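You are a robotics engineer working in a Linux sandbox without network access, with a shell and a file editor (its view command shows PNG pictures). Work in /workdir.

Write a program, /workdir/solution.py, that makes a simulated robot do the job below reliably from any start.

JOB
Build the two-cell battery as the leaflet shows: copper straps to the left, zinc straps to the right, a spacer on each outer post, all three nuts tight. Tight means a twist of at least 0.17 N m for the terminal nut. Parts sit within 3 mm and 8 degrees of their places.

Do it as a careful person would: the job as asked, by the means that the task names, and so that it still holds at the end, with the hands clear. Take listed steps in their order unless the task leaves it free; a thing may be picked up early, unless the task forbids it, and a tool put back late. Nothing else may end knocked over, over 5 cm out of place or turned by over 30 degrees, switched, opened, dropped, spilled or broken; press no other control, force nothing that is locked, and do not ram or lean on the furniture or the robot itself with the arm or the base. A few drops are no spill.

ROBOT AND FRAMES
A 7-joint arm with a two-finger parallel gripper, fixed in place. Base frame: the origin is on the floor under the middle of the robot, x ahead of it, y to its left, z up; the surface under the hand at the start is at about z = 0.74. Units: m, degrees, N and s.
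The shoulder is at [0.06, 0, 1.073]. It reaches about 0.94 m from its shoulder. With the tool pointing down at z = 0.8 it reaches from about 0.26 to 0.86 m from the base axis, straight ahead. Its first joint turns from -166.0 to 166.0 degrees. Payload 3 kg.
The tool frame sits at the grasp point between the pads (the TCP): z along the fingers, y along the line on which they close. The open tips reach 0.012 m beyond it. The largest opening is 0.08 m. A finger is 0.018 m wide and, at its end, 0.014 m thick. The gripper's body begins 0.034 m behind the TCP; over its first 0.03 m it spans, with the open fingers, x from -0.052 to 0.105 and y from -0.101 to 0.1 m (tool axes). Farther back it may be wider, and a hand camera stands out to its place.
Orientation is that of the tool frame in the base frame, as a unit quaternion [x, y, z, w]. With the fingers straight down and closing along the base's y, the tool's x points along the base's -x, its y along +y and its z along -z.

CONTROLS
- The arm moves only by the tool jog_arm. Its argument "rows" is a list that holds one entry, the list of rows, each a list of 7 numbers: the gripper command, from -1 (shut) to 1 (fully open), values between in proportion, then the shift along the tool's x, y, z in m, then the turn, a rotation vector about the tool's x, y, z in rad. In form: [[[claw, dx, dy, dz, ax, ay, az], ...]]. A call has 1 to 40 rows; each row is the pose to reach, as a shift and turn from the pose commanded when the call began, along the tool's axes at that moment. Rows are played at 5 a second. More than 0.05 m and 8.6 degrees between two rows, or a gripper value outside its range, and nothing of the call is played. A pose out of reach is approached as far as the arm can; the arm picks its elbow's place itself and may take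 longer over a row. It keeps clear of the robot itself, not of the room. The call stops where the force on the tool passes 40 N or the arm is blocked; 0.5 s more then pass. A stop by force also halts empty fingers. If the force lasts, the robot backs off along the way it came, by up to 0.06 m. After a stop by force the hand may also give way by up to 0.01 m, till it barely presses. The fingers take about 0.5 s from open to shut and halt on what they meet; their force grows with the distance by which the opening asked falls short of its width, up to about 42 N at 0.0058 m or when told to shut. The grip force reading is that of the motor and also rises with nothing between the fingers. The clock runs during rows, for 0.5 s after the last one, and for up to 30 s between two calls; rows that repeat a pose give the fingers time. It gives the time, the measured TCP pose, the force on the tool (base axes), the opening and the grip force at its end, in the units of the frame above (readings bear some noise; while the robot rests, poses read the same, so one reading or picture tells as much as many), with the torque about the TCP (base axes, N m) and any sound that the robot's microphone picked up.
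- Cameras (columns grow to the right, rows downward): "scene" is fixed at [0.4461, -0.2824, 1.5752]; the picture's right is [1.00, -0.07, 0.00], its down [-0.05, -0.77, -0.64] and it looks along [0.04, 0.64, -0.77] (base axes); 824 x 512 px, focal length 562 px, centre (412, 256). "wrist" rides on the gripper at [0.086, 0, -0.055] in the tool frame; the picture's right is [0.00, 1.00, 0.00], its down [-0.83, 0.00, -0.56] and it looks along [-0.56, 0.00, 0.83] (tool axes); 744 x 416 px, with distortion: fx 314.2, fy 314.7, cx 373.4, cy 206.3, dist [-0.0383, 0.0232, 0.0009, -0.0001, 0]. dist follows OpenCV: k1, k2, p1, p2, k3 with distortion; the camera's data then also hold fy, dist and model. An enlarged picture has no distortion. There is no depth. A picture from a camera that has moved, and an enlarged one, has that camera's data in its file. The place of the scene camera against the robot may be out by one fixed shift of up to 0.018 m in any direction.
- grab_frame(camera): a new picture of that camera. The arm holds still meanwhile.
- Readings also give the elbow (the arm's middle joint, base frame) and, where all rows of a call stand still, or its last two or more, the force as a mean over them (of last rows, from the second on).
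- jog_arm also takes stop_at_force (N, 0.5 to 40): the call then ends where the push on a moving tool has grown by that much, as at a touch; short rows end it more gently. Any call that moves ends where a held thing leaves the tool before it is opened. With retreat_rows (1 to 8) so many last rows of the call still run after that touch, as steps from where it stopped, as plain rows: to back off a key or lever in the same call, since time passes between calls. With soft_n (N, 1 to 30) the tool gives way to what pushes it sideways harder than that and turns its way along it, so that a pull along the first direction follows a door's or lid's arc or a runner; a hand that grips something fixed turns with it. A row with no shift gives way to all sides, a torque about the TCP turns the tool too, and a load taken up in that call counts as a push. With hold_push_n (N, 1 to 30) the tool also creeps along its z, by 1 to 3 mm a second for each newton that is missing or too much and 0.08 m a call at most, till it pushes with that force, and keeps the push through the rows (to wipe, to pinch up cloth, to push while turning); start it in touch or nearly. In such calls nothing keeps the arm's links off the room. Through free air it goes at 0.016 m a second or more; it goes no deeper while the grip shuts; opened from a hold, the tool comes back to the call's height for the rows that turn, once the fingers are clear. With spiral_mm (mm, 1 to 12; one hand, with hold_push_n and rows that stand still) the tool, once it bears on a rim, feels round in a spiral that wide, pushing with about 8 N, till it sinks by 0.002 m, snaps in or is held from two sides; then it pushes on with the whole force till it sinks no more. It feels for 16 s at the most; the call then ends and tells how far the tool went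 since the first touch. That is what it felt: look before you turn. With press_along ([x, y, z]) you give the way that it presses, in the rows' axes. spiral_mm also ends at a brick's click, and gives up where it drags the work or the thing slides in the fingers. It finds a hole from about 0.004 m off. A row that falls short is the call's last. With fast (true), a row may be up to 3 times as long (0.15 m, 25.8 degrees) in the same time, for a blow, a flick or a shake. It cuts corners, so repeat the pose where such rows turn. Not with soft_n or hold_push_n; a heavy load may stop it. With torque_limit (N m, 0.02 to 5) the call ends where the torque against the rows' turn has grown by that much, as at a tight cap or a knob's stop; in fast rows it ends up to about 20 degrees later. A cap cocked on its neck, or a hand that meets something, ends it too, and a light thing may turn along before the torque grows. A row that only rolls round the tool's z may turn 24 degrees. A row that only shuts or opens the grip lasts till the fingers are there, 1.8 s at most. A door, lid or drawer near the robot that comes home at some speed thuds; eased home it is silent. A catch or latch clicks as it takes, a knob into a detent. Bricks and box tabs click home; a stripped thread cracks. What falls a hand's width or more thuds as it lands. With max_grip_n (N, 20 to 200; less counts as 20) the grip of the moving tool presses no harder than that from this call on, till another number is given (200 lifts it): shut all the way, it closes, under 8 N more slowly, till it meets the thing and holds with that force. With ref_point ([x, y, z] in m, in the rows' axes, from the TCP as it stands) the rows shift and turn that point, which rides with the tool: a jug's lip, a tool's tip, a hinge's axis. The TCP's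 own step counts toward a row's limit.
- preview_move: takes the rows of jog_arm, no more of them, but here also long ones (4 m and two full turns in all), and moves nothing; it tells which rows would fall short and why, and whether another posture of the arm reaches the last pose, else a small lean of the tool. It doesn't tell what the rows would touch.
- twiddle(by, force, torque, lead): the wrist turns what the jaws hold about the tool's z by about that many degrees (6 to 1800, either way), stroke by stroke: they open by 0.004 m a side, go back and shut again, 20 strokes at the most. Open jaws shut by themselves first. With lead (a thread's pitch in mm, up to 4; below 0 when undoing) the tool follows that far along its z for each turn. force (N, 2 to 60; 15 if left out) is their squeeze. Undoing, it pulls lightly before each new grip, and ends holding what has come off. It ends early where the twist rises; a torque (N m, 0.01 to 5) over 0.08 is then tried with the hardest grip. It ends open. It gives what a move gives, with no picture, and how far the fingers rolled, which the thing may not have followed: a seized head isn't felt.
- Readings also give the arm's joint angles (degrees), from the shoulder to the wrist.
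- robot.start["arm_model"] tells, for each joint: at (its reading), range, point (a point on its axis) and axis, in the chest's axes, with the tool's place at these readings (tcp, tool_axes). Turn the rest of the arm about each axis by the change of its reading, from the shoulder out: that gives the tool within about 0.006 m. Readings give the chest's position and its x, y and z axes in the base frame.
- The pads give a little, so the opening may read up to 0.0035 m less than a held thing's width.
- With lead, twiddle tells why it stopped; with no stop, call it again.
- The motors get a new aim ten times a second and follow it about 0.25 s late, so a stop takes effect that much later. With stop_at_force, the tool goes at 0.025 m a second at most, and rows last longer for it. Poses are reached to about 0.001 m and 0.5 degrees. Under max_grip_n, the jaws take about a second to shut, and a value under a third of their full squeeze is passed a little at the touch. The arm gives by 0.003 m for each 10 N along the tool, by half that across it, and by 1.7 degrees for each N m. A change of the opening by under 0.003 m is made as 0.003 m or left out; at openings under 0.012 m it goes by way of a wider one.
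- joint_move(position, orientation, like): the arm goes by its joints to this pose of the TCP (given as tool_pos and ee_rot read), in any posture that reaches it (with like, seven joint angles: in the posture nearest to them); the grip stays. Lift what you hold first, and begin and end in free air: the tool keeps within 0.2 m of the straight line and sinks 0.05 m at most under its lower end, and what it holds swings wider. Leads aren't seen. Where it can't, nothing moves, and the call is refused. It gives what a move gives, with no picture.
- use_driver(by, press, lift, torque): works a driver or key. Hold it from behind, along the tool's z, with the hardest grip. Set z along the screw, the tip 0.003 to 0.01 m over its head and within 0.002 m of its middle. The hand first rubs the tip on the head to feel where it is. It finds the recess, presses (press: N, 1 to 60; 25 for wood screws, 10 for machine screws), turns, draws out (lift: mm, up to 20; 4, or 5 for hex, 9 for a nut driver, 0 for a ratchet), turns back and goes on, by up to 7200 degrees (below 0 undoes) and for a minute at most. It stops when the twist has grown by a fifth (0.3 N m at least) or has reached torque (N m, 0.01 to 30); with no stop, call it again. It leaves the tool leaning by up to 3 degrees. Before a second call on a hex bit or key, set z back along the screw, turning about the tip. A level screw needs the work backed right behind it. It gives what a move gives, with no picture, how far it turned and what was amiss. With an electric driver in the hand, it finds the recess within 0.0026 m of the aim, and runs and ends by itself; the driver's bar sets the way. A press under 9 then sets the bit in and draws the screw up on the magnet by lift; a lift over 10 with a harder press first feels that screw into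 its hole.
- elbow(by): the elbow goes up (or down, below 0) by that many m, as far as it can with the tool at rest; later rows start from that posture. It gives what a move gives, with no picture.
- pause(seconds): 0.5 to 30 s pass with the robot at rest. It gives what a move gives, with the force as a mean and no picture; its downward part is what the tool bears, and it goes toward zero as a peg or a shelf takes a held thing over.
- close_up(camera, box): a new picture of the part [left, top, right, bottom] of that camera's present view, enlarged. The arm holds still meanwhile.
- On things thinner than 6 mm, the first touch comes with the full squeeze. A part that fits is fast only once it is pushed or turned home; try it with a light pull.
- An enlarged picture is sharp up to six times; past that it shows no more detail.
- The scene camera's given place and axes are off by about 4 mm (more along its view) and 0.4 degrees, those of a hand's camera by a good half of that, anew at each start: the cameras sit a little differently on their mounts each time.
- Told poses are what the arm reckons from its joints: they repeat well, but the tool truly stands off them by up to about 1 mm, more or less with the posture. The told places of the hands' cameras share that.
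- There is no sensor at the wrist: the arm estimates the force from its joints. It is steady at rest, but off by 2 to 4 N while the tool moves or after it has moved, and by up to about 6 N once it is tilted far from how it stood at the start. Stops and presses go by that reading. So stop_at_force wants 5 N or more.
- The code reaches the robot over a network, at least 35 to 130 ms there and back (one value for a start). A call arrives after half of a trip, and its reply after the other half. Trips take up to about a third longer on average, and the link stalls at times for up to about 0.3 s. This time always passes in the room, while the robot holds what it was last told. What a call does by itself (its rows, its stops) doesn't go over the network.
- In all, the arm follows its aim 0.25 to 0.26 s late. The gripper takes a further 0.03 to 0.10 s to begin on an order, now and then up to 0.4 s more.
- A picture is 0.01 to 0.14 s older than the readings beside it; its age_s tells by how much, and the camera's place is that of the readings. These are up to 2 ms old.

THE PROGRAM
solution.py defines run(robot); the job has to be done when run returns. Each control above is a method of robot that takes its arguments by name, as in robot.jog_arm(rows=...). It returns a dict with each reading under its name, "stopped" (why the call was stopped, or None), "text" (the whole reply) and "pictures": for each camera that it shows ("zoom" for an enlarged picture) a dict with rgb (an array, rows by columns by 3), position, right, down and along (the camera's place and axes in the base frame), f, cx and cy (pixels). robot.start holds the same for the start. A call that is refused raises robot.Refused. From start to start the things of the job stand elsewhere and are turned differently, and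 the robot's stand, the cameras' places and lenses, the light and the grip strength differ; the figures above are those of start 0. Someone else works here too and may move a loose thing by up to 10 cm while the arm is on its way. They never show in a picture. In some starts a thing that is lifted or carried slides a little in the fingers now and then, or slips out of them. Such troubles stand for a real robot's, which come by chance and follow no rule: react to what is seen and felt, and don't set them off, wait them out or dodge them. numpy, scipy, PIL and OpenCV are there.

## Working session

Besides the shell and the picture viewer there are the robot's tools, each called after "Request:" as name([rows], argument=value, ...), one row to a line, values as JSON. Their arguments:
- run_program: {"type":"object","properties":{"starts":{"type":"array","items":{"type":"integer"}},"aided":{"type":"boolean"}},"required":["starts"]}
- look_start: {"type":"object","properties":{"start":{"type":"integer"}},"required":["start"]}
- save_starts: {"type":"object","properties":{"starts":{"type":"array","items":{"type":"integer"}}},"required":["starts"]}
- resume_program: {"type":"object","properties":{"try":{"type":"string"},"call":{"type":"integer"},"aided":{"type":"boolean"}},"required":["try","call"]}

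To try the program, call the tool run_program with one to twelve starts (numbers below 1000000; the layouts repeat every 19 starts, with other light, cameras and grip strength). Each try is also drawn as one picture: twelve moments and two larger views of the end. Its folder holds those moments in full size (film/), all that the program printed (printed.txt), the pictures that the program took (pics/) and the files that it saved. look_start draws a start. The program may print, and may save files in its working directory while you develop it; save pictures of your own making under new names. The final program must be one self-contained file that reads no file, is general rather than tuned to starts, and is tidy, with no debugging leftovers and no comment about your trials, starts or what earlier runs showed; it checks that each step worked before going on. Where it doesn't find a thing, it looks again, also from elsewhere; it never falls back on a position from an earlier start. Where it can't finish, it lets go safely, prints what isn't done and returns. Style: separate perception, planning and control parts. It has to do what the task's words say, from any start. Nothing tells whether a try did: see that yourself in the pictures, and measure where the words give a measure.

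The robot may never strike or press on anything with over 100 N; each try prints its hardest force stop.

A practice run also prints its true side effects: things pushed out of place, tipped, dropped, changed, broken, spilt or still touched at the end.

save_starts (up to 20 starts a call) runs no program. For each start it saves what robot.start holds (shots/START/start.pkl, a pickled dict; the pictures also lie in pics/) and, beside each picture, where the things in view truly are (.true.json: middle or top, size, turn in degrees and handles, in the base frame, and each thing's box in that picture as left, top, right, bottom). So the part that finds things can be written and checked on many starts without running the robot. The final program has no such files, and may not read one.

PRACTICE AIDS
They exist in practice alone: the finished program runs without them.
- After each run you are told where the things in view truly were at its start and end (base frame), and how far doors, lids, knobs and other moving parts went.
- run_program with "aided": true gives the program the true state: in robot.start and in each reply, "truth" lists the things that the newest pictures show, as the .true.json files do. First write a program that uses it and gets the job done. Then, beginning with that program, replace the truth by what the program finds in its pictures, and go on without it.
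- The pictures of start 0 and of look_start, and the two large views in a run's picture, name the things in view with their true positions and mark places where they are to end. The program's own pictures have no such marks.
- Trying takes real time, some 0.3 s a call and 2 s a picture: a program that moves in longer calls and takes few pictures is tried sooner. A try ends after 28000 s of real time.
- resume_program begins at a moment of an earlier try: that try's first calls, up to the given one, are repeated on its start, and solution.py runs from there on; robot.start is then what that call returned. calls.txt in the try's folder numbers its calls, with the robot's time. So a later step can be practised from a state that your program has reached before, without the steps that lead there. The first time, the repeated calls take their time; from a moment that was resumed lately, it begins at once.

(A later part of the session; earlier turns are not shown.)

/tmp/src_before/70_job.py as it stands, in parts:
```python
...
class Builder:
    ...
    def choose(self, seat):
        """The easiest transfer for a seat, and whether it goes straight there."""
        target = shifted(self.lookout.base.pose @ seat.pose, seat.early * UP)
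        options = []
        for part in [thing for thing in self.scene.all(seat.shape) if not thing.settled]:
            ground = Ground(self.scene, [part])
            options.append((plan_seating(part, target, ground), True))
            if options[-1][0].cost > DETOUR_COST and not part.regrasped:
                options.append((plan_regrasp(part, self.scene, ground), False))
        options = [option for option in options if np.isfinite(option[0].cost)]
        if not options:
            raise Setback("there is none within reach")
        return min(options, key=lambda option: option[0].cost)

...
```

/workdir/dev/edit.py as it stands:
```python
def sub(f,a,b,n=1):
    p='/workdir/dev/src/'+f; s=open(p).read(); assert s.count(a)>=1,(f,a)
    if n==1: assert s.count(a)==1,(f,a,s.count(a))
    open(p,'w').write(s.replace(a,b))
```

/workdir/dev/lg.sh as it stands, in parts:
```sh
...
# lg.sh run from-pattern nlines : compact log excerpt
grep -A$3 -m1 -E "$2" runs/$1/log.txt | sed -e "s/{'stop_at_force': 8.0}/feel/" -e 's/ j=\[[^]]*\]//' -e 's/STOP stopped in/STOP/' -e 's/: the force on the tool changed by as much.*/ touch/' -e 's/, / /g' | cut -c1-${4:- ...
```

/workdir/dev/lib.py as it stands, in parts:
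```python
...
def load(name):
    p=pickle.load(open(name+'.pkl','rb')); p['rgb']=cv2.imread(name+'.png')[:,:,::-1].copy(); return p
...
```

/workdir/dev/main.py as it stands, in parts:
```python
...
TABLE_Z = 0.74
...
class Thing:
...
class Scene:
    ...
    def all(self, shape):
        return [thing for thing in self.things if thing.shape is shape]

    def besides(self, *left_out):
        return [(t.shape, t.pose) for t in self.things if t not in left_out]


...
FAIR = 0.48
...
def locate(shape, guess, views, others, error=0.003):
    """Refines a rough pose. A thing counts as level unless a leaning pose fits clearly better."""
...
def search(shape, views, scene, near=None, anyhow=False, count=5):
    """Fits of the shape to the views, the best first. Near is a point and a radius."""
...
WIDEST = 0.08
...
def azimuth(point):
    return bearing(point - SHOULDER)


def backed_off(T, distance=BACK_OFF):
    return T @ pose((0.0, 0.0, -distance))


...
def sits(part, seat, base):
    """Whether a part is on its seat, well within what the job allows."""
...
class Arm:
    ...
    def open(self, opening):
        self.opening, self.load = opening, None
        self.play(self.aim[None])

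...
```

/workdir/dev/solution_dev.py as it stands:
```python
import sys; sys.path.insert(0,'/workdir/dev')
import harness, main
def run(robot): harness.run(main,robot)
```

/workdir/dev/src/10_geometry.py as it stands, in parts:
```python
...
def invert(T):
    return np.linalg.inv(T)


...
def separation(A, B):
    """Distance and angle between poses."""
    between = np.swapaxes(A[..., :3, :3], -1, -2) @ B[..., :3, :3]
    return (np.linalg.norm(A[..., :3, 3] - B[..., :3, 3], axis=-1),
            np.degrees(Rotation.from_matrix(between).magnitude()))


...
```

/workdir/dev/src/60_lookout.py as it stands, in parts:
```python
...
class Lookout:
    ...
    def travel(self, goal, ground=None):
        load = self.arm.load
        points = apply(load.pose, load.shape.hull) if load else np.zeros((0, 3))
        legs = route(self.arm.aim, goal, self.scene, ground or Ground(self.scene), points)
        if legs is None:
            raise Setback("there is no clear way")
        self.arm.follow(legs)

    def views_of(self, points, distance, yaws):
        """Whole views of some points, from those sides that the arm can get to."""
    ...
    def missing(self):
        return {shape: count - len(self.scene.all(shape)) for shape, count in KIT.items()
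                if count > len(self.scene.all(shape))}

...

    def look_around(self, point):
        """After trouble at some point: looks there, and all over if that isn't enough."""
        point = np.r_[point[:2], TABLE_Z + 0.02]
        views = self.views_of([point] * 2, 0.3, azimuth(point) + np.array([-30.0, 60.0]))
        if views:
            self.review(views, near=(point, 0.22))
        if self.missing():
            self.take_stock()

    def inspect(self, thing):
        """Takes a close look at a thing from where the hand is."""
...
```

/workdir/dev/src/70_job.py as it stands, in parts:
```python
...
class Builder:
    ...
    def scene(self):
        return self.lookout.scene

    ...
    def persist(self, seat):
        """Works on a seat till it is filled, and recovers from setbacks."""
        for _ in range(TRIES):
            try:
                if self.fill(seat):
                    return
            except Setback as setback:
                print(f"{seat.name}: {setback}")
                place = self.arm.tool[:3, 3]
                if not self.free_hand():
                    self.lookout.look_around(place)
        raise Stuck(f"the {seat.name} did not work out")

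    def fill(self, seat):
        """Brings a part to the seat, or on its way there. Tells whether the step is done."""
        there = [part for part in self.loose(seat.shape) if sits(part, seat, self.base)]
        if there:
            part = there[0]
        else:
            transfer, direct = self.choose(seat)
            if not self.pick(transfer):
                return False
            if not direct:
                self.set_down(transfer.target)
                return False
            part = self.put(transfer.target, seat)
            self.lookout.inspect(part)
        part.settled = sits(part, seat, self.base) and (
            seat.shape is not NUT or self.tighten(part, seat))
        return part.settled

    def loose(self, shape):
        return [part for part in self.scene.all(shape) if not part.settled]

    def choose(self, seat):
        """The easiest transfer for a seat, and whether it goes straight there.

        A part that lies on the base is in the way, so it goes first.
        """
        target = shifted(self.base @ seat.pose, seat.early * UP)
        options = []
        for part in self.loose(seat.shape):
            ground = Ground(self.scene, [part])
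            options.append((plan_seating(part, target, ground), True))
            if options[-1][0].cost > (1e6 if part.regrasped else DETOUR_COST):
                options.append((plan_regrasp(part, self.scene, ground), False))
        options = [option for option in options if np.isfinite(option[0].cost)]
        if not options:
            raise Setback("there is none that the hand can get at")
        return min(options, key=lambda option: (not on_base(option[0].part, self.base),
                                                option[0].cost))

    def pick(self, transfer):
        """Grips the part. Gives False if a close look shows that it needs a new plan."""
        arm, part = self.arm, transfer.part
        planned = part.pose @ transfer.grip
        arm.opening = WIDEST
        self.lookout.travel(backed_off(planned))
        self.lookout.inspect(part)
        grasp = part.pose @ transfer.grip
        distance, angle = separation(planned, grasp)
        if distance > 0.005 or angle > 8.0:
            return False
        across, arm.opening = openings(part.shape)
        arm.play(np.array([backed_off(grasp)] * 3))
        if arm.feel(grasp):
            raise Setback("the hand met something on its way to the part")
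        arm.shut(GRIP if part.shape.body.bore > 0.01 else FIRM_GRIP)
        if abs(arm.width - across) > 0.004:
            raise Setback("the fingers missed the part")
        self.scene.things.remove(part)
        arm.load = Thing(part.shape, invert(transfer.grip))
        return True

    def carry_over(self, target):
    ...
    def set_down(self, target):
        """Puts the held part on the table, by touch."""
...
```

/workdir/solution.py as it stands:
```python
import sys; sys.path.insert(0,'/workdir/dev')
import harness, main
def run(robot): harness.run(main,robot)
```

```bash
cd /workdir; python - <<'E'
import sys; sys.path.insert(0,'/workdir/dev')
from edit import sub
J='70_job.py'
sub(J,'''        there = [part for part in self.loose(seat.shape) if sits(part, seat, self.base)]
        if there:
            part = there[0]
        else:
            transfer, direct = self.choose(seat)
            if not self.pick(transfer):
                return False
            if not direct:
                self.set_down(transfer.target)
                return False
''','''        transfer, direct = self.choose(seat)
        part = transfer.part
        as_planned = self.approach(transfer)
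        if not sits(part, seat, self.base):
            if not as_planned:
                return False
            self.pick(transfer)
            if not direct:
                self.set_down(transfer.target)
                return False
''')
sub(J,'''    def loose(self, shape):
        return [part for part in self.scene.all(shape) if not part.settled]

''','')
sub(J,"for part in self.loose(seat.shape):","for part in [thing for thing in self.scene.all(seat.shape) if not thing.settled]:")
sub(J,'''    def pick(self, transfer):
        """Grips the part. Gives False if a close look shows that it needs a new plan."""
        arm, part = self.arm, transfer.part
        planned = part.pose @ transfer.grip
        arm.opening = WIDEST
        self.lookout.travel(backed_off(planned))
        self.lookout.inspect(part)
        grasp = part.pose @ transfer.grip
        distance, angle = separation(planned, grasp)
        if distance > 0.005 or angle > 8.0:
            return False
        across''','''    def approach(self, transfer):
        """Takes a close look at the part. Tells whether the plan for it still holds."""
        planned = transfer.part.pose @ transfer.grip
        self.arm.opening = WIDEST
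        self.lookout.travel(backed_off(planned))
        self.lookout.inspect(transfer.part)
        distance, angle = separation(planned, transfer.part.pose @ transfer.grip)
        return distance < 0.005 and angle < 8.0

    def pick(self, transfer):
        arm, part = self.arm, transfer.part
        grasp = part.pose @ transfer.grip
        across''')
sub(J,'''        arm.load = Thing(part.shape, invert(transfer.grip))
        return True
''','''        arm.load = Thing(part.shape, invert(transfer.grip))
''')
sub(J,"self.lookout.look_around(place)","self.lookout.look_around(place, Thing(seat.shape, self.base @ seat.pose))")
L='60_lookout.py'
sub(L,'''    def look_around(self, point):
        """After trouble at some point: looks there, and all over if that isn't enough."""
        point = np.r_[point[:2], TABLE_Z + 0.02]
        views = self.views_of([point] * 2, 0.3, azimuth(point) + np.array([-30.0, 60.0]))
        if views:
''','''    def look_around(self, point, hunch):
        """After trouble at some point: looks there, and all over if that isn't enough.

        The hunch is a part on its seat, where a lost one may have come to rest.
        """
        point = np.r_[point[:2], TABLE_Z + 0.03]
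        views = self.views_of([point] * 2, 0.3, azimuth(point) + np.array([-30.0, 60.0]))
        if views and hunch.shape in self.missing():
            fit = locate(hunch.shape, hunch.pose, views, self.scene.besides())
            if fit.quality > FAIR + 0.1 and fit.seen > 0.3:
                self.scene.things.append(Thing(hunch.shape, fit.pose))
        if views:
''')
E
python dev/build.py; python /tmp/a7.py 19 24 | cut -c1-120; cp dev/solution_dev.py solution.py
```

```text
== 19 [0.2292 0.4146 0.74  ]
left jar             cost 1.8 grip z 0.0060 off 0.0000 tilt 0/0 roll 69/69 r 0.58 cam 0 2.9s
right jar            cost 1.9 grip z 0.0060 off 0.0000 tilt 0/0 roll 0/78 r 0.48 cam 120 1.4s
left copper sleeve   cost 1.8 grip z 0.0010 off 0.0000 tilt 0/0 roll 20/-36 r 0.71 cam 45 5.0s
right copper sleeve  cost 2.5 grip z 0.0010 off 0.0000 tilt 0/0 roll 141/-102 r 0.58 cam -30 1.9s
left porous pot      cost 1.7 grip z -0.0015 off 0.0000 tilt 0/0 roll 46/84 r 0.72 cam 30 7.0s
right porous pot     cost 1.7 grip z -0.0015 off 0.0000 tilt 0/0 roll 50/93 r 0.50 cam 120 4.0s
left spacer          cost 1.9 grip z -0.0065 off 0.0000 tilt 0/0 roll 30/49 r 0.50 cam -90 2.3s
right spacer         cost 1.9 grip z -0.0065 off 0.0000 tilt 0/0 roll 25/38 r 0.48 cam -90 1.2s
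left zinc rod        cost 0.2 grip z 0.0060 off 0.0000 tilt 0/0 roll 108/99 r 0.74 cam 0 0.2s
right zinc rod       cost 0.2 grip z 0.0060 off 0.0000 tilt 0/0 roll 110/108 r 0.69 cam 0 0.1s
left nut             cost 0.6 grip z -0.0015 off 0.0000 tilt 0/0 roll 50/49 r 0.41 cam -90 1.2s
middle nut           cost 0.7 grip z -0.0015 off 0.0000 tilt 0/0 roll 14/44 r 0.50 cam -180 1.0s
right nut            cost 1.6 grip z -0.0015 off 0.0060 tilt 0/0 roll 1/38 r 0.49 cam 60 0.7s
Traceback (most recent call last):
  File "/tmp/a7.py", line 10, in <module>
    scene,cam=load_scene(d); base=scene.all(BASE)[0]
              ~~~~~~~~~~^^^
  File "/workdir/dev/tools.py", line 42, in load_scene
    sc=pickle.load(open(d+'/scene.pkl','rb')); S={s.name:s for s in (*PARTS,BASE,BOARD,BLOCK,LEAFLET)}
                   ~~~~^^^^^^^^^^^^^^^^^^^^^
FileNotFoundError: [Errno 2] No such file or directory: '/workdir/runs/010_start24/scene.pkl'
```

Request:
run_program(starts=[38,39,43,47,50,56], aided=true)

```text
start 38: the program ran to its end; ended at 1690 s after 419 calls; force stops 0; side effects: none; picture: runs/013_start38/film.png
truly, at the start (base frame, m): battery jar middle [0.373, 0.368, 0.769], turned 110.0 degrees; copper sleeve middle [0.436, 0.468, 0.785], turned -138.0 degrees; porous pot middle [0.671, 0.38, 0.781], turned -132.0 degrees; zinc rod middle [0.751, 0.125, 0.797], turned -58.0 degrees; spacer washer middle [0.511, 0.155, 0.758], turned -46.0 degrees; battery jar middle [0.354, 0.496, 0.769], turned -52.0 degrees; copper sleeve middle [0.387, 0.617, 0.785], turned 36.0 degrees; porous pot middle [0.56, 0.009, 0.781], turned 111.0 degrees; zinc rod middle [0.795, 0.153, 0.797], turned -58.0 degrees; spacer washer middle [0.545, 0.119, 0.758],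 turned -46.0 degrees; terminal nut middle [0.451, 0.307, 0.747], turned 159.0 degrees; terminal nut middle [0.329, 0.309, 0.747], turned 9.0 degrees; terminal nut middle [0.503, 0.24, 0.747], turned 42.0 degrees; weight tray middle [0.148, 0.743, 0.907], turned -45.0 degrees
truly, at the end (base frame, m): battery jar middle [0.53, 0.346, 0.781], turned 155.0 degrees; copper sleeve middle [0.588, 0.286, 0.801], turned -44.0 degrees; porous pot middle [0.599, 0.275, 0.797], turned -72.0 degrees; zinc rod middle [0.618, 0.256, 0.813], turned -46.0 degrees; spacer washer middle [0.635, 0.24, 0.844], turned -18.0 degrees; battery jar middle [0.6, 0.274, 0.781], turned -113.0 degrees; copper sleeve middle [0.517, 0.357, 0.801], turned -45.0 degrees; porous pot middle [0.528, 0.345, 0.797], turned -159.0 degrees; zinc rod middle [0.548, 0.327, 0.813], turned -46.0 degrees; spacer washer middle [0.494, 0.381, 0.848], turned -4.0 degrees; terminal nut middle [0.635, 0.239, 0.857], turned -148.0 degrees; terminal nut middle [0.493, 0.381, 0.857], turned 19.0 degrees; terminal nut middle [0.564, 0.31, 0.857], turned 86.0 degrees; rod block middle [0.772, 0.139, 0.76], turned -58.0 degrees; parts board middle [0.476, 0.191, 0.748], turned -46.0 degrees; leaflet middle [0.721, 0.584, 0.873], turned -59.0 degrees
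left jar: the jar is not where it should be
The battery is built and its three nuts are tight.
real 2718 cpu 98 s 347 MB sim 1690.2

start 39: the program ran to its end; ended at 1100 s after 323 calls; force stops 0; side effects: none; picture: runs/013_start39/film.png
truly, at the start (base frame, m): battery jar middle [0.1, 0.586, 0.769], turned 120.0 degrees; copper sleeve middle [0.342, 0.305, 0.785], turned -64.0 degrees; porous pot middle [0.713, 0.453, 0.781], turned -43.0 degrees; zinc rod middle [0.644, 0.3, 0.797], turned -72.0 degrees; spacer washer middle [0.433, 0.32, 0.758], turned -45.0 degrees; battery jar middle [0.244, 0.568, 0.769], turned 87.0 degrees; copper sleeve middle [0.544, 0.534, 0.785], turned -54.0 degrees; porous pot middle [0.52, 0.22, 0.781], turned 17.0 degrees; zinc rod middle [0.693, 0.316, 0.797], turned -72.0 degrees; spacer washer middle [0.469, 0.285, 0.758], turned -45.0 degrees; terminal nut middle [0.355, 0.502, 0.747], turned -53.0 degrees; terminal nut middle [0.38, 0.444, 0.747], turned 144.0 degrees; terminal nut middle [0.416, 0.385, 0.749], turned 28.0 degrees; parts board middle [0.398, 0.356, 0.748], turned -45.0 degrees
truly, at the end (base frame, m): battery jar middle [0.529, 0.416, 0.781], turned 151.0 degrees; copper sleeve middle [0.446, 0.499, 0.801], turned -45.0 degrees; porous pot middle [0.528, 0.417, 0.797], turned 16.0 degrees; zinc rod middle [0.477, 0.469, 0.813], turned -45.0 degrees; spacer washer middle [0.564, 0.381, 0.844], turned -16.0 degrees; battery jar middle [0.457, 0.487, 0.781], turned 132.0 degrees; copper sleeve middle [0.517, 0.427, 0.801], turned -46.0 degrees; porous pot middle [0.458, 0.487, 0.797], turned 77.0 degrees; zinc rod middle [0.547, 0.398, 0.813], turned -45.0 degrees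; spacer washer middle [0.423, 0.522, 0.848], turned 16.0 degrees; terminal nut middle [0.423, 0.522, 0.857], turned 24.0 degrees; terminal nut middle [0.494, 0.451, 0.857], turned -159.0 degrees; terminal nut middle [0.564, 0.38, 0.857], turned 42.0 degrees; rod block middle [0.668, 0.309, 0.76], turned -72.0 degrees; parts board middle [0.398, 0.355, 0.748], turned -45.0 degrees; leaflet middle [0.776, 0.625, 0.873], turned -43.0 degrees
truly, parts that move: lab balance tare button slides from 0 (shut) to 2 (open) mm: -0 at the start, -0 to -0 on the way, -0 at the end
The battery is built and its three nuts are tight.
real 1817 cpu 77 s 434 MB sim 1100.1

start 43: the program ran to its end; ended at 1475 s after 382 calls; force stops 0; side effects: none; picture: runs/013_start43/film.png
truly, at the start (base frame, m): battery jar middle [0.383, 0.406, 0.769], turned -56.0 degrees; copper sleeve middle [0.358, 0.541, 0.785], turned 39.0 degrees; porous pot middle [0.609, 0.26, 0.781], turned 28.0 degrees; zinc rod middle [0.829, 0.367, 0.797], turned -70.0 degrees; spacer washer middle [0.54, 0.356, 0.758], turned -45.0 degrees; battery jar middle [0.266, 0.625, 0.769], turned 1.0 degrees; copper sleeve middle [0.507, 0.661, 0.785], turned -65.0 degrees; porous pot middle [0.439, 0.357, 0.781], turned -75.0 degrees; zinc rod middle [0.878, 0.385, 0.797], turned -70.0 degrees; spacer washer middle [0.575, 0.32, 0.758], turned -45.0 degrees; terminal nut middle [0.482, 0.492, 0.747], turned -136.0 degrees; terminal nut middle [0.528, 0.472, 0.75], turned -173.0 degrees; terminal nut middle [0.633, 0.329, 0.747], turned 175.0 degrees
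truly, at the end (base frame, m): battery jar middle [0.564, 0.522, 0.781], turned 169.0 degrees; copper sleeve middle [0.553, 0.534, 0.801], turned -45.0 degrees; porous pot middle [0.634, 0.451, 0.797], turned 89.0 degrees; zinc rod middle [0.582, 0.504, 0.813], turned -45.0 degrees; spacer washer middle [0.671, 0.416, 0.844], turned -36.0 degrees; battery jar middle [0.635, 0.451, 0.781], turned -104.0 degrees; copper sleeve middle [0.623, 0.464, 0.801], turned -45.0 degrees; porous pot middle [0.565, 0.522, 0.797], turned -29.0 degrees; zinc rod middle [0.653, 0.432, 0.813], turned -44.0 degrees; spacer washer middle [0.529, 0.558, 0.848], turned -1.0 degrees; terminal nut middle [0.67, 0.416, 0.857], turned -135.0 degrees; terminal nut middle [0.529, 0.557, 0.857], turned -144.0 degrees; terminal nut middle [0.6, 0.486, 0.857], turned -169.0 degrees; parts board middle [0.504, 0.391, 0.748], turned -45.0 degrees; rod block middle [0.853, 0.377, 0.76], turned -70.0 degrees; leaflet middle [0.732, 0.742, 0.873], turned -46.0 degrees
The battery is built and its three nuts are tight.
real 2451 cpu 92 s 423 MB sim 1475.2

start 47: the program ran to its end; ended at 1432 s after 461 calls; force stops 0; side effects: none; picture: runs/013_start47/film.png
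truly, at the start (base frame, m): battery jar middle [0.503, 0.553, 0.769], turned -166.0 degrees; copper sleeve middle [0.586, 0.475, 0.785], turned -58.0 degrees; porous pot middle [0.641, 0.228, 0.781], turned -177.0 degrees; zinc rod middle [0.779, 0.255, 0.797], turned -45.0 degrees; spacer washer middle [0.551, 0.197, 0.758], turned -43.0 degrees; battery jar middle [0.198, 0.487, 0.769], turned -159.0 degrees; copper sleeve middle [0.305, 0.615, 0.785], turned -57.0 degrees; porous pot middle [0.653, 0.394, 0.781], turned 144.0 degrees; zinc rod middle [0.816, 0.292, 0.797], turned -45.0 degrees; spacer washer middle [0.588, 0.163, 0.758], turned -43.0 degrees; terminal nut middle [0.462, 0.337, 0.751], turned 134.0 degrees; terminal nut middle [0.475, 0.266, 0.755], turned -43.0 degrees; terminal nut middle [0.417, 0.237, 0.747], turned -37.0 degrees; parts board middle [0.514, 0.231, 0.748], turned -43.0 degrees
truly, at the end (base frame, m): battery jar middle [0.6, 0.345, 0.781], turned -125.0 degrees; copper sleeve middle [0.588, 0.357, 0.801], turned -45.0 degrees; porous pot middle [0.529, 0.416, 0.797], turned -102.0 degrees; zinc rod middle [0.547, 0.397, 0.813], turned -45.0 degrees; spacer washer middle [0.494, 0.452, 0.848], turned -42.0 degrees; battery jar middle [0.528, 0.416, 0.781], turned -109.0 degrees; copper sleeve middle [0.517, 0.428, 0.801], turned -45.0 degrees; porous pot middle [0.599, 0.345, 0.797], turned -126.0 degrees; zinc rod middle [0.618, 0.327, 0.813], turned -46.0 degrees; spacer washer middle [0.635, 0.309, 0.844], turned -28.0 degrees; terminal nut middle [0.635, 0.31, 0.857], turned 134.0 degrees; terminal nut middle [0.494, 0.451, 0.857], turned -45.0 degrees; terminal nut middle [0.564, 0.38, 0.857], turned 3.0 degrees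; rod block middle [0.797, 0.274, 0.76], turned -45.0 degrees; parts board middle [0.514, 0.231, 0.748], turned -43.0 degrees; leaflet middle [0.847, 0.506, 0.873], turned -52.0 degrees
truly, parts that move: lab balance tare button slides from 0 (shut) to 2 (open) mm: -0 at the start, -0 to -0 on the way, -0 at the end; lab balance side door slides from 0 (shut) to 108 (open) mm: 0 at the start, 0 to 0 on the way, 0 at the end
left copper sleeve: the part does not go down
left copper sleeve: the part slipped out of the fingers
left zinc rod: the part slipped out of the fingers
left zinc rod: the zinc rod is not where it should be
right nut: the nut is not where it should be
The battery is built and its three nuts are tight.
real 2368 cpu 125 s 363 MB sim 1432.1

start 50: the program ran to its end; ended at 1075 s after 352 calls; force stops 0; side effects: none; picture: runs/013_start50/film.png
truly, at the start (base frame, m): battery jar middle [0.143, 0.679, 0.769], turned -14.0 degrees; copper sleeve middle [0.516, 0.597, 0.785], turned 74.0 degrees; porous pot middle [0.666, 0.146, 0.781], turned -56.0 degrees; zinc rod middle [0.693, 0.336, 0.797], turned -46.0 degrees; spacer washer middle [0.395, 0.446, 0.758], turned -48.0 degrees; battery jar middle [0.322, 0.675, 0.769], turned -176.0 degrees; copper sleeve middle [0.287, 0.826, 0.785], turned -93.0 degrees; porous pot middle [0.627, 0.551, 0.781], turned 159.0 degrees; zinc rod middle [0.731, 0.372, 0.797], turned -46.0 degrees; spacer washer middle [0.428, 0.409, 0.758], turned -48.0 degrees; terminal nut middle [0.255, 0.463, 0.747], turned -81.0 degrees; terminal nut middle [0.322, 0.407, 0.747], turned -126.0 degrees; terminal nut middle [0.473, 0.334, 0.747], turned -176.0 degrees
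truly, at the end (base frame, m): battery jar middle [0.529, 0.487, 0.781], turned -48.0 degrees; copper sleeve middle [0.447, 0.569, 0.801], turned -45.0 degrees; porous pot middle [0.529, 0.487, 0.797], turned 100.0 degrees; zinc rod middle [0.547, 0.469, 0.813], turned -45.0 degrees; spacer washer middle [0.564, 0.451, 0.844], turned -5.0 degrees; battery jar middle [0.459, 0.556, 0.781], turned -116.0 degrees; copper sleeve middle [0.517, 0.499, 0.801], turned -45.0 degrees; porous pot middle [0.458, 0.557, 0.797], turned -141.0 degrees; zinc rod middle [0.477, 0.539, 0.813], turned -45.0 degrees; spacer washer middle [0.423, 0.593, 0.848], turned 11.0 degrees; terminal nut middle [0.494, 0.522, 0.857], turned -68.0 degrees; terminal nut middle [0.423, 0.593, 0.857], turned -116.0 degrees; terminal nut middle [0.564, 0.451, 0.857], turned 179.0 degrees; rod block middle [0.711, 0.355, 0.76], turned -46.0 degrees; parts board middle [0.362, 0.484, 0.748], turned -48.0 degrees; leaflet middle [0.763, 0.684, 0.873], turned -44.0 degrees
The battery is built and its three nuts are tight.
real 1716 cpu 82 s 353 MB sim 1074.5

start 56: the program ran to its end; ended at 1240 s after 366 calls; force stops 0; side effects: none; picture: runs/013_start56/film.png
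truly, at the start (base frame, m): battery jar middle [0.369, 0.328, 0.769], turned -21.0 degrees; copper sleeve middle [0.405, 0.668, 0.785], turned 72.0 degrees; porous pot middle [0.912, 0.31, 0.781], turned -122.0 degrees; spacer washer middle [0.536, 0.294, 0.758], turned -44.0 degrees; battery jar middle [0.319, 0.432, 0.769], turned 162.0 degrees; copper sleeve middle [0.561, 0.583, 0.785], turned 135.0 degrees; porous pot middle [0.623, 0.129, 0.781], turned -14.0 degrees; zinc rod middle [0.745, 0.187, 0.797], turned -34.0 degrees; spacer washer middle [0.572, 0.26, 0.758], turned -44.0 degrees; terminal nut middle [0.453, 0.365, 0.755], turned 172.0 degrees; terminal nut middle [0.518, 0.396, 0.747], turned -173.0 degrees; terminal nut middle [0.467, 0.266, 0.747], turned -122.0 degrees
truly, at the end (base frame, m): battery jar middle [0.636, 0.381, 0.781], turned -6.0 degrees; copper sleeve middle [0.553, 0.463, 0.801], turned -46.0 degrees; porous pot middle [0.636, 0.381, 0.797], turned -1.0 degrees; zinc rod middle [0.654, 0.361, 0.813], turned -45.0 degrees; spacer washer middle [0.671, 0.346, 0.844], turned -14.0 degrees; battery jar middle [0.565, 0.451, 0.781], turned 163.0 degrees; copper sleeve middle [0.623, 0.392, 0.801], turned -45.0 degrees; porous pot middle [0.565, 0.451, 0.797], turned 61.0 degrees; zinc rod middle [0.583, 0.433, 0.813], turned -45.0 degrees; spacer washer middle [0.529, 0.487, 0.848], turned -1.0 degrees; terminal nut middle [0.6, 0.416, 0.857], turned -178.0 degrees; terminal nut middle [0.67, 0.345, 0.857], turned 80.0 degrees; terminal nut middle [0.529, 0.486, 0.857], turned -99.0 degrees; rod block middle [0.73, 0.166, 0.76], turned -34.0 degrees; parts board middle [0.5, 0.329, 0.748], turned -44.0 degrees; leaflet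 middle [0.738, 0.677, 0.873], turned -52.0 degrees
The battery is built and its three nuts are tight.
real 1912 cpu 79 s 367 MB sim 1239.8
```

View /workdir/runs/013_start47/film.png

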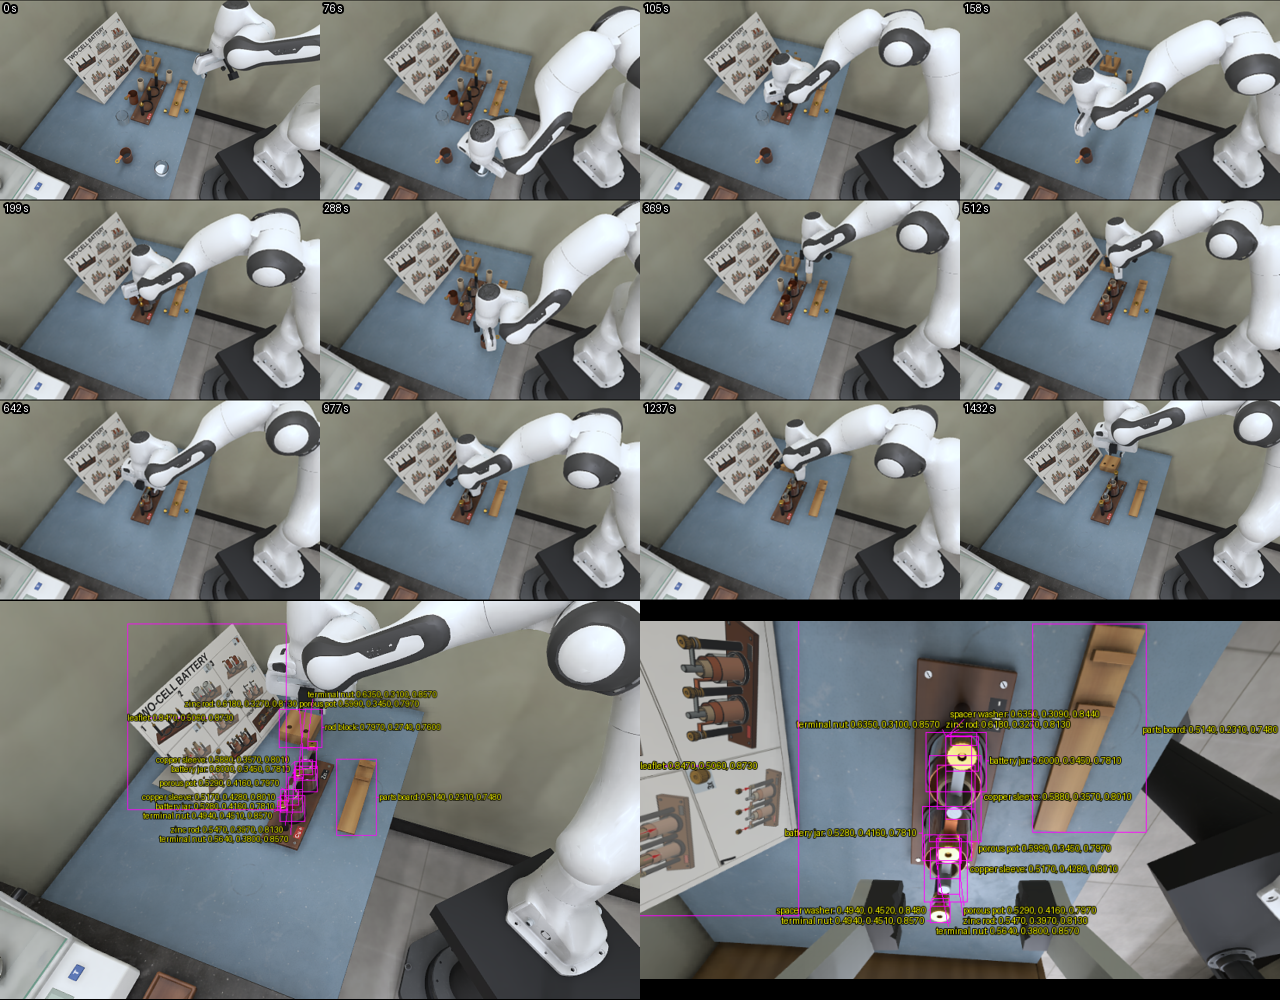

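```bash
cd /workdir; for s in 38 39 43; do echo "--- $s"; grep -E " twi |^== .* nut|!!" runs/013_start$s/log.txt | sed -e "s/{'by[^}]*}//" -e 's/F=\[[^]]*\]//' -e 's/, / /g' | cut -c1-215; done
```

```text
--- 38
!! left jar: the jar is not where it should be
== left nut direct cost 0.2 depth 0.0130 off 0.0000 tilt 0/0 roll 46/79 r 0.41 at [0.33  0.309 0.741]  [real 965 cpu 82 s 347 MB]
#260 twi n=0  t=598 p=[0.4938 0.3807 0.8703]  w=0.0351 j=[82 29 -41 121 30 41 118]  {'fingers rolled': 1160.0 'strokes': 7}
#269 twi n=0  t=678 p=[0.4939 0.3805 0.8669]  w=0.0351 j=[82 29 -41 120 30 41 118]  {'fingers rolled': 1160.0 'strokes': 7}
#278 twi n=0  t=751 p=[0.4934 0.3804 0.8676]  w=0.0351 j=[60 23 -19 122 12 37 52] STOP the twist at the wrist rose to the torque asked for {'fingers rolled': 682.0 'strokes': 6}
== middle nut direct cost 0.5 depth 0.0105 off 0.0000 tilt 0/0 roll 17/88 r 0.50 at [0.505 0.238 0.74 ]  [real 1370 cpu 85 s 347 MB]
#306 twi n=0  t=862 p=[0.5644 0.3095 0.8698]  w=0.0351 j=[70 31 -40 117 30 43 118]  {'fingers rolled': 1160.0 'strokes': 7}
#314 twi n=0  t=950 p=[0.5643 0.3092 0.8668]  w=0.0348 j=[50 25 -18 118 12 39 98]  {'fingers rolled': 1127.0 'strokes': 8}
#322 twi n=0  t=1037 p=[0.5645 0.3097 0.8678]  w=0.0351 j=[71 31 -41 117 30 42 119]  {'fingers rolled': 1160.0 'strokes': 7}
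#330 twi n=0  t=1114 p=[0.5644 0.3093 0.8674]  w=0.0348 j=[69 30 -39 117 29 42 118]  {'fingers rolled': 980.0 'strokes': 6}
#339 twi n=0  t=1199 p=[0.5642 0.3093 0.8679]  w=0.0351 j=[69 30 -39 118 29 41 118]  {'fingers rolled': 1160.0 'strokes': 7}
== middle nut direct cost 0.7 depth 0.0105 off 0.0030 tilt 0/0 roll 103/103 r 0.59 at [0.565 0.309 0.85 ]  [real 2006 cpu 93 s 347 MB]
#350 twi n=0  t=1281 p=[0.5646 0.3103 0.868]  w=0.0351 j=[69 31 -39 117 28 42 119]  {'fingers rolled': 800.0 'strokes': 7}
#359 twi n=0  t=1342 p=[0.5648 0.3094 0.868]  w=0.0348 j=[48 25 -17 118 12 39 49] STOP the twist at the wrist rose to the torque asked for {'fingers rolled': 520.0 'strokes': 5}
== right nut direct cost 1.2 depth 0.0105 off 0.0030 tilt 0/0 roll 22/113 r 0.49 at [0.453 0.305 0.74 ]  [real 2237 cpu 95 s 347 MB]
#387 twi n=0  t=1450 p=[0.6349 0.2384 0.8709]  w=0.0354 j=[41 29 -20 111 14 41 119]  {'fingers rolled': 1150.0 'strokes': 7}
#395 twi n=0  t=1528 p=[0.6352 0.2391 0.8677]  w=0.0342 j=[41 30 -20 111 15 41 119]  {'fingers rolled': 1150.0 'strokes': 7}
#403 twi n=0  t=1610 p=[0.6352 0.2387 0.8673]  w=0.0351 j=[22 28 1 111 0 41 24]  {'fingers rolled': 926.0 'strokes': 7}
#411 twi n=0  t=1676 p=[0.6346 0.2389 0.8682]  w=0.0348 j=[19 28 4 111 -3 41 15] STOP the twist at the wrist rose to the torque asked for {'fingers rolled': 675.0 'strokes': 6}
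!! The battery is built and its three nuts are tight.
--- 39
== left nut direct cost 1.9 depth 0.0130 off 0.0060 tilt 0/0 roll -27/65 r 0.58 at [0.355 0.503 0.74 ]  [real 835 cpu 65 s 434 MB]
#225 twi n=0  t=548 p=[0.4229 0.5214 0.8713]  w=0.0351 j=[73 31 -19 108 15 42 119]  {'fingers rolled': 1150.0 'strokes': 7}
#234 twi n=0  t=633 p=[0.4223 0.522 0.8684]  w=0.0348 j=[49 30 7 107 -5 43 18] STOP the twist at the wrist rose to the torque asked for {'fingers rolled': 1025.0 'strokes': 8}
== middle nut direct cost 1.5 depth 0.0091 off 0.0057 tilt 10/10 roll -2/73 r 0.53 at [0.416 0.387 0.742]  [real 1152 cpu 69 s 434 MB]
== middle nut direct cost 1.5 depth 0.0105 off 0.0060 tilt 0/0 roll -5/74 r 0.54 at [0.38  0.445 0.741]  [real 1163 cpu 71 s 434 MB]
#264 twi n=0  t=752 p=[0.4934 0.4513 0.8716]  w=0.0351 j=[64 30 -19 111 14 41 119]  {'fingers rolled': 1150.0 'strokes': 7}
#272 twi n=0  t=837 p=[0.4933 0.4513 0.8683]  w=0.0348 j=[46 29 1 110 0 41 39] STOP the twist at the wrist rose to the torque asked for {'fingers rolled': 1052.0 'strokes': 8}
== right nut direct cost 2.2 depth 0.0066 off 0.0003 tilt 4/10 roll -3/38 r 0.53 at [0.414 0.384 0.743]  [real 1469 cpu 74 s 434 MB]
#300 twi n=0  t=951 p=[0.5641 0.3806 0.8715]  w=0.0351 j=[57 31 -21 108 16 44 119]  {'fingers rolled': 1150.0 'strokes': 7}
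#308 twi n=0  t=1031 p=[0.564 0.3806 0.8679]  w=0.0351 j=[56 31 -21 109 16 43 118]  {'fingers rolled': 1150.0 'strokes': 7}
#316 twi n=0  t=1086 p=[0.5641 0.3808 0.8666]  w=0.0351 j=[31 30 6 109 -5 42 -10] STOP the twist at the wrist rose to the torque asked for {'fingers rolled': 467.0 'strokes': 5}
!! The battery is built and its three nuts are tight.
--- 43
== left nut direct cost 2.8 depth 0.0080 off 0.0000 tilt 29/0 roll 2/40 r 0.66 at [0.53  0.475 0.745]  [real 970 cpu 81 s 423 MB]
#257 twi n=0  t=592 p=[0.5287 0.5572 0.8707]  w=0.0350 j=[54 45 -6 82 5 53 106]  {'fingers rolled': 1130.0 'strokes': 7}
#265 twi n=0  t=671 p=[0.5285 0.5582 0.8687]  w=0.0350 j=[56 46 -8 81 7 54 115]  {'fingers rolled': 1140.0 'strokes': 7}
#273 twi n=0  t=746 p=[0.529 0.5566 0.8677]  w=0.0347 j=[56 46 -8 81 7 54 115]  {'fingers rolled': 960.0 'strokes': 6}
#281 twi n=0  t=827 p=[0.5284 0.5571 0.8695]  w=0.0357 j=[41 46 12 82 -11 54 11] STOP the twist at the wrist rose to the torque asked for {'fingers rolled': 842.0 'strokes': 7}
== middle nut direct cost 0.6 depth 0.0130 off 0.0000 tilt 0/0 roll 17/48 r 0.66 at [0.633 0.33  0.741]  [real 1495 cpu 85 s 423 MB]
#307 twi n=0  t=937 p=[0.5994 0.4865 0.8704]  w=0.0350 j=[50 45 -10 82 8 54 114]  {'fingers rolled': 1140.0 'strokes': 7}
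#315 twi n=0  t=1015 p=[0.5994 0.4854 0.8675]  w=0.0354 j=[50 45 -10 82 9 54 114]  {'fingers rolled': 1140.0 'strokes': 7}
#323 twi n=0  t=1106 p=[0.5993 0.4876 0.8665]  w=0.0354 j=[50 46 -11 82 10 54 113]  {'fingers rolled': 1140.0 'strokes': 8}
#331 twi n=0  t=1183 p=[0.5997 0.4857 0.8669]  w=0.0354 j=[50 45 -10 82 9 54 113]  {'fingers rolled': 960.0 'strokes': 6}
#339 twi n=0  t=1264 p=[0.5995 0.4865 0.8678]  w=0.0350 j=[16 52 36 80 -33 59 -143] STOP the twist at the wrist rose to the torque asked for {'fingers rolled': 562.0 'strokes': 8}
== right nut direct cost 1.3 depth 0.0105 off 0.0000 tilt 0/0 roll 8/41 r 0.65 at [0.481 0.492 0.741]  [real 2157 cpu 89 s 423 MB]
#366 twi n=0  t=1372 p=[0.6702 0.4159 0.8701]  w=0.0354 j=[42 48 -10 77 9 56 104]  {'fingers rolled': 1130.0 'strokes': 7}
#374 twi n=0  t=1459 p=[0.6696 0.4158 0.8679]  w=0.0350 j=[37 47 -3 78 3 55 67] STOP the twist at the wrist rose to the torque asked for {'fingers rolled': 1085.0 'strokes': 8}
!! The battery is built and its three nuts are tight.
```

```bash
cd /workdir; cat > dev/nuts.py <<'E'
import sys,re,pickle,numpy as np
for r in sys.argv[1:]:
    d='/workdir/runs/'+r; L=open(d+'/log.txt').read().split('\n'); out=[]
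    for i,l in enumerate(L):
        if l.startswith('== ') and ' nut' in l: out.append('\n  '+l[3:9])
        if ' twi ' in l:
            p=np.array(eval(re.search(r'p=(\[.*?\])',l).group(1)))
            v=next((re.search(r'look (v\d+)',x).group(1) for x in L[i:] if ' look ' in x),None)
            tr=[t for t in pickle.load(open(f'{d}/{v}.pkl','rb'))['truth'] or [] if t['name']=='terminal nut'] if v else []
            t=min(tr,key=lambda t:np.linalg.norm(p-t['centre'])) if tr else None
            out.append('%s/%s%s%s>%s'%(re.search(r"rolled': (-?\d+)",l).group(1),re.search(r"strokes': (\d+)",l).group(1),'!' if 'asked for' in l else '?' if 'STOP' in l else '','H' if 'heard' in l else '',t and '%d,%.0f'%(1000*t['foot_top_z'][0],t['yaw'])))
    print(r,' '.join(out))
E
python dev/nuts.py 013_start{38,39,43,47,50,56}; grep -h "heard" runs/013*/log.txt | cut -c1-60,150-260 | head; ls runs/013_start38 | grep -v "^v\|scene"; grep -h "max_grip_n': 60" runs/013_start38/log.txt | head -3 | cut -c1-200; cat runs/008_start0/solution.py | head -40
```

```text
013_start38 
  left n 1160/7>853,-41 1160/7>850,26 682/6!>850,19 
  middle 1160/7>853,40 1127/8>850,96 1160/7>850,93 980/6>850,90 1160/7>850,89 
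  middle 800/7>850,87 520/5!>850,86 
  right  1150/7>853,162 1150/7>850,-141 926/7>850,-144 675/6!>850,-148
013_start39 
  left n 1150/7>853,-33 1025/8!>850,24 
  middle 
  middle 1150/7>853,154 1052/8!>850,-159 
  right  1150/7>853,-11 1150/7>850,48 467/5!>850,42
013_start43 
  left n 1130/7>853,-174 1140/7>850,-135 960/6>850,-141 842/7!>850,-144 
  middle 1140/7>853,160 1140/7>850,-158 1140/8>850,-165 960/6>850,-168 562/8!>850,-169 
  right  1130/7>853,-172 1085/8!>850,-135
013_start47 
  left n 1150/7>853,-96 1053/8!>850,-45 
  middle 1150/7>853,-50 1061/8!>850,3 
  right  
  right  
  right  1150/7>853,90 1092/8>850,138 873/8!>850,134
013_start50 
  left n 1140/7>853,-162 1067/8!>850,-116 
  middle 1150/7>853,-116 1062/8!>850,-68 
  right  1150/7>853,125 1026/8!>850,179
013_start56 
  left n 1150/7>853,-150 1150/7>850,-92 931/9!>850,-99 
  middle 1150/7>853,130 1150/7>850,-175 332/4!>850,-178 
  right  1140/7>853,36 1053/8!>850,80
calls.txt
film
film.png
fits.pkl
log.txt
pics
printed.txt
solution.py
#150 jog n=1 {'max_grip_n': 60.0} t=357 p=[0.5453, 0.1172, 0.7668] F=[-1.1, 1.3, 3.1] w=0.0188 j=[38, 30, -20, 134, 30, 20, -53]  
#182 jog n=1 {'max_grip_n': 60.0} t=405 p=[0.5112, 0.1543, 0.7679] F=[-0.1, 1.1, 2.0] w=0.0188 j=[42, 27, -18, 138, 28, 18, -46]  
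#202 jog n=1 {'max_grip_n': 60.0} t=436 p=[0.7816, 0.1738, 0.8446] F=[-0.6, -0.9, 2.1] w=0.0136 j=[24, 51, -14, 76, 14, 55, -115]  
import sys,time; sys.path.insert(0,'/workdir/dev')
from lib import *
def run(robot):
    sys.stdout=open('log.txt','w',buffering=1)
    a=Arm(robot); a.g=-1
    def show(r):
        a.take(r); print({k:v for k,v in r.items() if k not in('text','pictures','truth','joint angles','elbow','chest position','chest axes',"joints allow a turn about the tool's z of",'ee_rot','wrist_force','tool_pos','mean force')}, 'psi %.1f'%np.degrees(np.arctan2(-a.R[1,0],-a.R[0,0])))
    def nut(n): print([(t['yaw'],t['foot_top_z']) for t in a.pic(n,[250,200,500,416])['truth'] if t['name']=='terminal nut' and t['centre'][2]>.8])
    show(robot.pause(seconds=0.5))
    show(robot.jog_arm(rows=[[[-1,0,0,0,0,0,0]]],max_grip_n=200))
    for i in range(24):
        show(robot.jog_arm(rows=[[[-1,0,0,0,0,0,np.radians(1+(i>9)*3)*k] for k in (1,2,2,2)]]))
        if i%3==0: nut('n')
```

```bash
cd /workdir; cut -c1-220 runs/008_start0/log.txt | sed -e "s/'stopped': None, //" | head -40; grep -n -i "twi\|rolled" runs/007_start0/log.txt | cut -c1-400 | head
```

```text
{'t': 424.6, 'moment': [-0.08, -0.01, -0.06], 'width': 0.0343, 'grip_force': 0.0} psi 84.5
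{'t': 425.6, 'moment': [-0.09, -0.02, -0.05], 'width': 0.0221, 'grip_force': 41.9} psi 84.5
{'t': 426.9, 'moment': [-0.12, -0.09, 0.33], 'width': 0.0221, 'grip_force': 41.7} psi 83.0
[(164.0, [0.85, 0.864])]
{'t': 428.4, 'moment': [-0.03, -0.08, 0.35], 'width': 0.0221, 'grip_force': 41.9} psi 81.0
{'t': 429.8, 'moment': [-0.01, -0.12, 0.35], 'width': 0.0221, 'grip_force': 42.0} psi 78.9
{'t': 431.2, 'moment': [-0.11, 0.09, 0.37], 'width': 0.0221, 'grip_force': 42.6} psi 77.0
[(158.0, [0.85, 0.864])]
{'t': 432.7, 'moment': [-0.18, -0.12, 0.35], 'width': 0.0221, 'grip_force': 42.2} psi 75.3
{'t': 434.2, 'moment': [-0.04, 0.07, 0.32], 'width': 0.0221, 'grip_force': 41.5} psi 73.1
{'t': 435.6, 'moment': [-0.19, -0.1, 0.4], 'width': 0.0221, 'grip_force': 42.0} psi 71.2
[(158.0, [0.85, 0.864])]
{'t': 437.1, 'moment': [-0.33, -0.13, 0.39], 'width': 0.0221, 'grip_force': 42.0} psi 69.2
{'t': 438.5, 'moment': [-0.05, -0.05, 0.33], 'width': 0.0221, 'grip_force': 41.6} psi 66.7
{'t': 439.9, 'moment': [-0.09, -0.07, 0.23], 'width': 0.0221, 'grip_force': 42.0} psi 65.0
[(158.0, [0.85, 0.864])]
{'t': 441.4, 'moment': [-0.15, -0.02, 0.11], 'width': 0.0218, 'grip_force': 42.0} psi 57.1
{'t': 442.7, 'moment': [-0.08, 0.15, 0.2], 'width': 0.0216, 'grip_force': 41.9} psi 49.2
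{'t': 444.1, 'moment': [-0.09, 0.13, 0.2], 'width': 0.0216, 'grip_force': 41.7} psi 41.1
[(158.0, [0.85, 0.864])]
{'t': 445.6, 'moment': [-0.03, -0.11, 0.43], 'width': 0.0218, 'grip_force': 42.1} psi 33.4
{'t': 447.0, 'moment': [-0.11, -0.15, 0.33], 'width': 0.0221, 'grip_force': 42.3} psi 25.0
{'t': 448.4, 'moment': [-0.09, -0.09, 0.06], 'width': 0.0218, 'grip_force': 41.8} psi 16.9
[(158.0, [0.85, 0.864])]
{'t': 449.9, 'moment': [-0.2, -0.07, 0.31], 'width': 0.0216, 'grip_force': 41.5} psi 9.3
{'t': 451.3, 'moment': [-0.05, -0.02, 0.26], 'width': 0.0216, 'grip_force': 42.2} psi 0.9
{'t': 452.6, 'moment': [-0.12, -0.08, 0.06], 'width': 0.0216, 'grip_force': 41.5} psi -7.2
[(158.0, [0.85, 0.864])]
{'t': 454.1, 'moment': [0.03, -0.1, 0.3], 'width': 0.0218, 'grip_force': 42.0} psi -14.7
{'t': 455.5, 'moment': [-0.29, 0.02, 0.17], 'width': 0.0221, 'grip_force': 41.5} psi -23.1
{'t': 456.9, 'moment': [-0.21, -0.06, 0.18], 'width': 0.0218, 'grip_force': 42.1} psi -31.1
[(158.0, [0.85, 0.864])]
{'t': 458.4, 'moment': [-0.16, -0.11, 0.24], 'width': 0.0216, 'grip_force': 41.7} psi -38.9
{'t': 459.8, 'moment': [0.04, -0.19, 0.11], 'width': 0.0216, 'grip_force': 41.9} psi -47.1
4:{'stopped': None, 't': 296.4, 'tool_pos': [0.564, 0.3103, 0.8697], 'ee_rot': [-0.382, 0.924, -0.001, 0.003], 'wrist_force': [0.8, 0.0, -1.3], 'mean force': [0.6, 0.38, -1.11], 'moment': [-0.15, 0.05, 0.06], 'width': 0.035, 'grip_force': 0.1, 'fingers rolled': 360.0, 'strokes': 4}
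6:{'stopped': None, 't': 358.0, 'tool_pos': [0.564, 0.3106, 0.8666], 'ee_rot': [0.799, 0.601, -0.001, -0.002], 'wrist_force': [0.0, 1.1, -0.5], 'mean force': [-0.23, 1.06, -0.54], 'moment': [-0.14, -0.1, 0.06], 'width': 0.0348, 'grip_force': 0.0, 'fingers rolled': 1050.0, 'strokes': 7}
8:{'stopped': 'the twist at the wrist rose to the torque asked for', 't': 423.4, 'tool_pos': [0.5643, 0.3105, 0.8642], 'ee_rot': [-0.672, 0.74, -0.002, -0.003], 'wrist_force': [0.3, 1.7, -1.1], 'mean force': [0.38, 1.47, -1.08], 'moment': [-0.1, -0.03, -0.05], 'width': 0.0343, 'grip_force': 0.1, 'fingers rolled': 760.0, 'strokes': 7}
```

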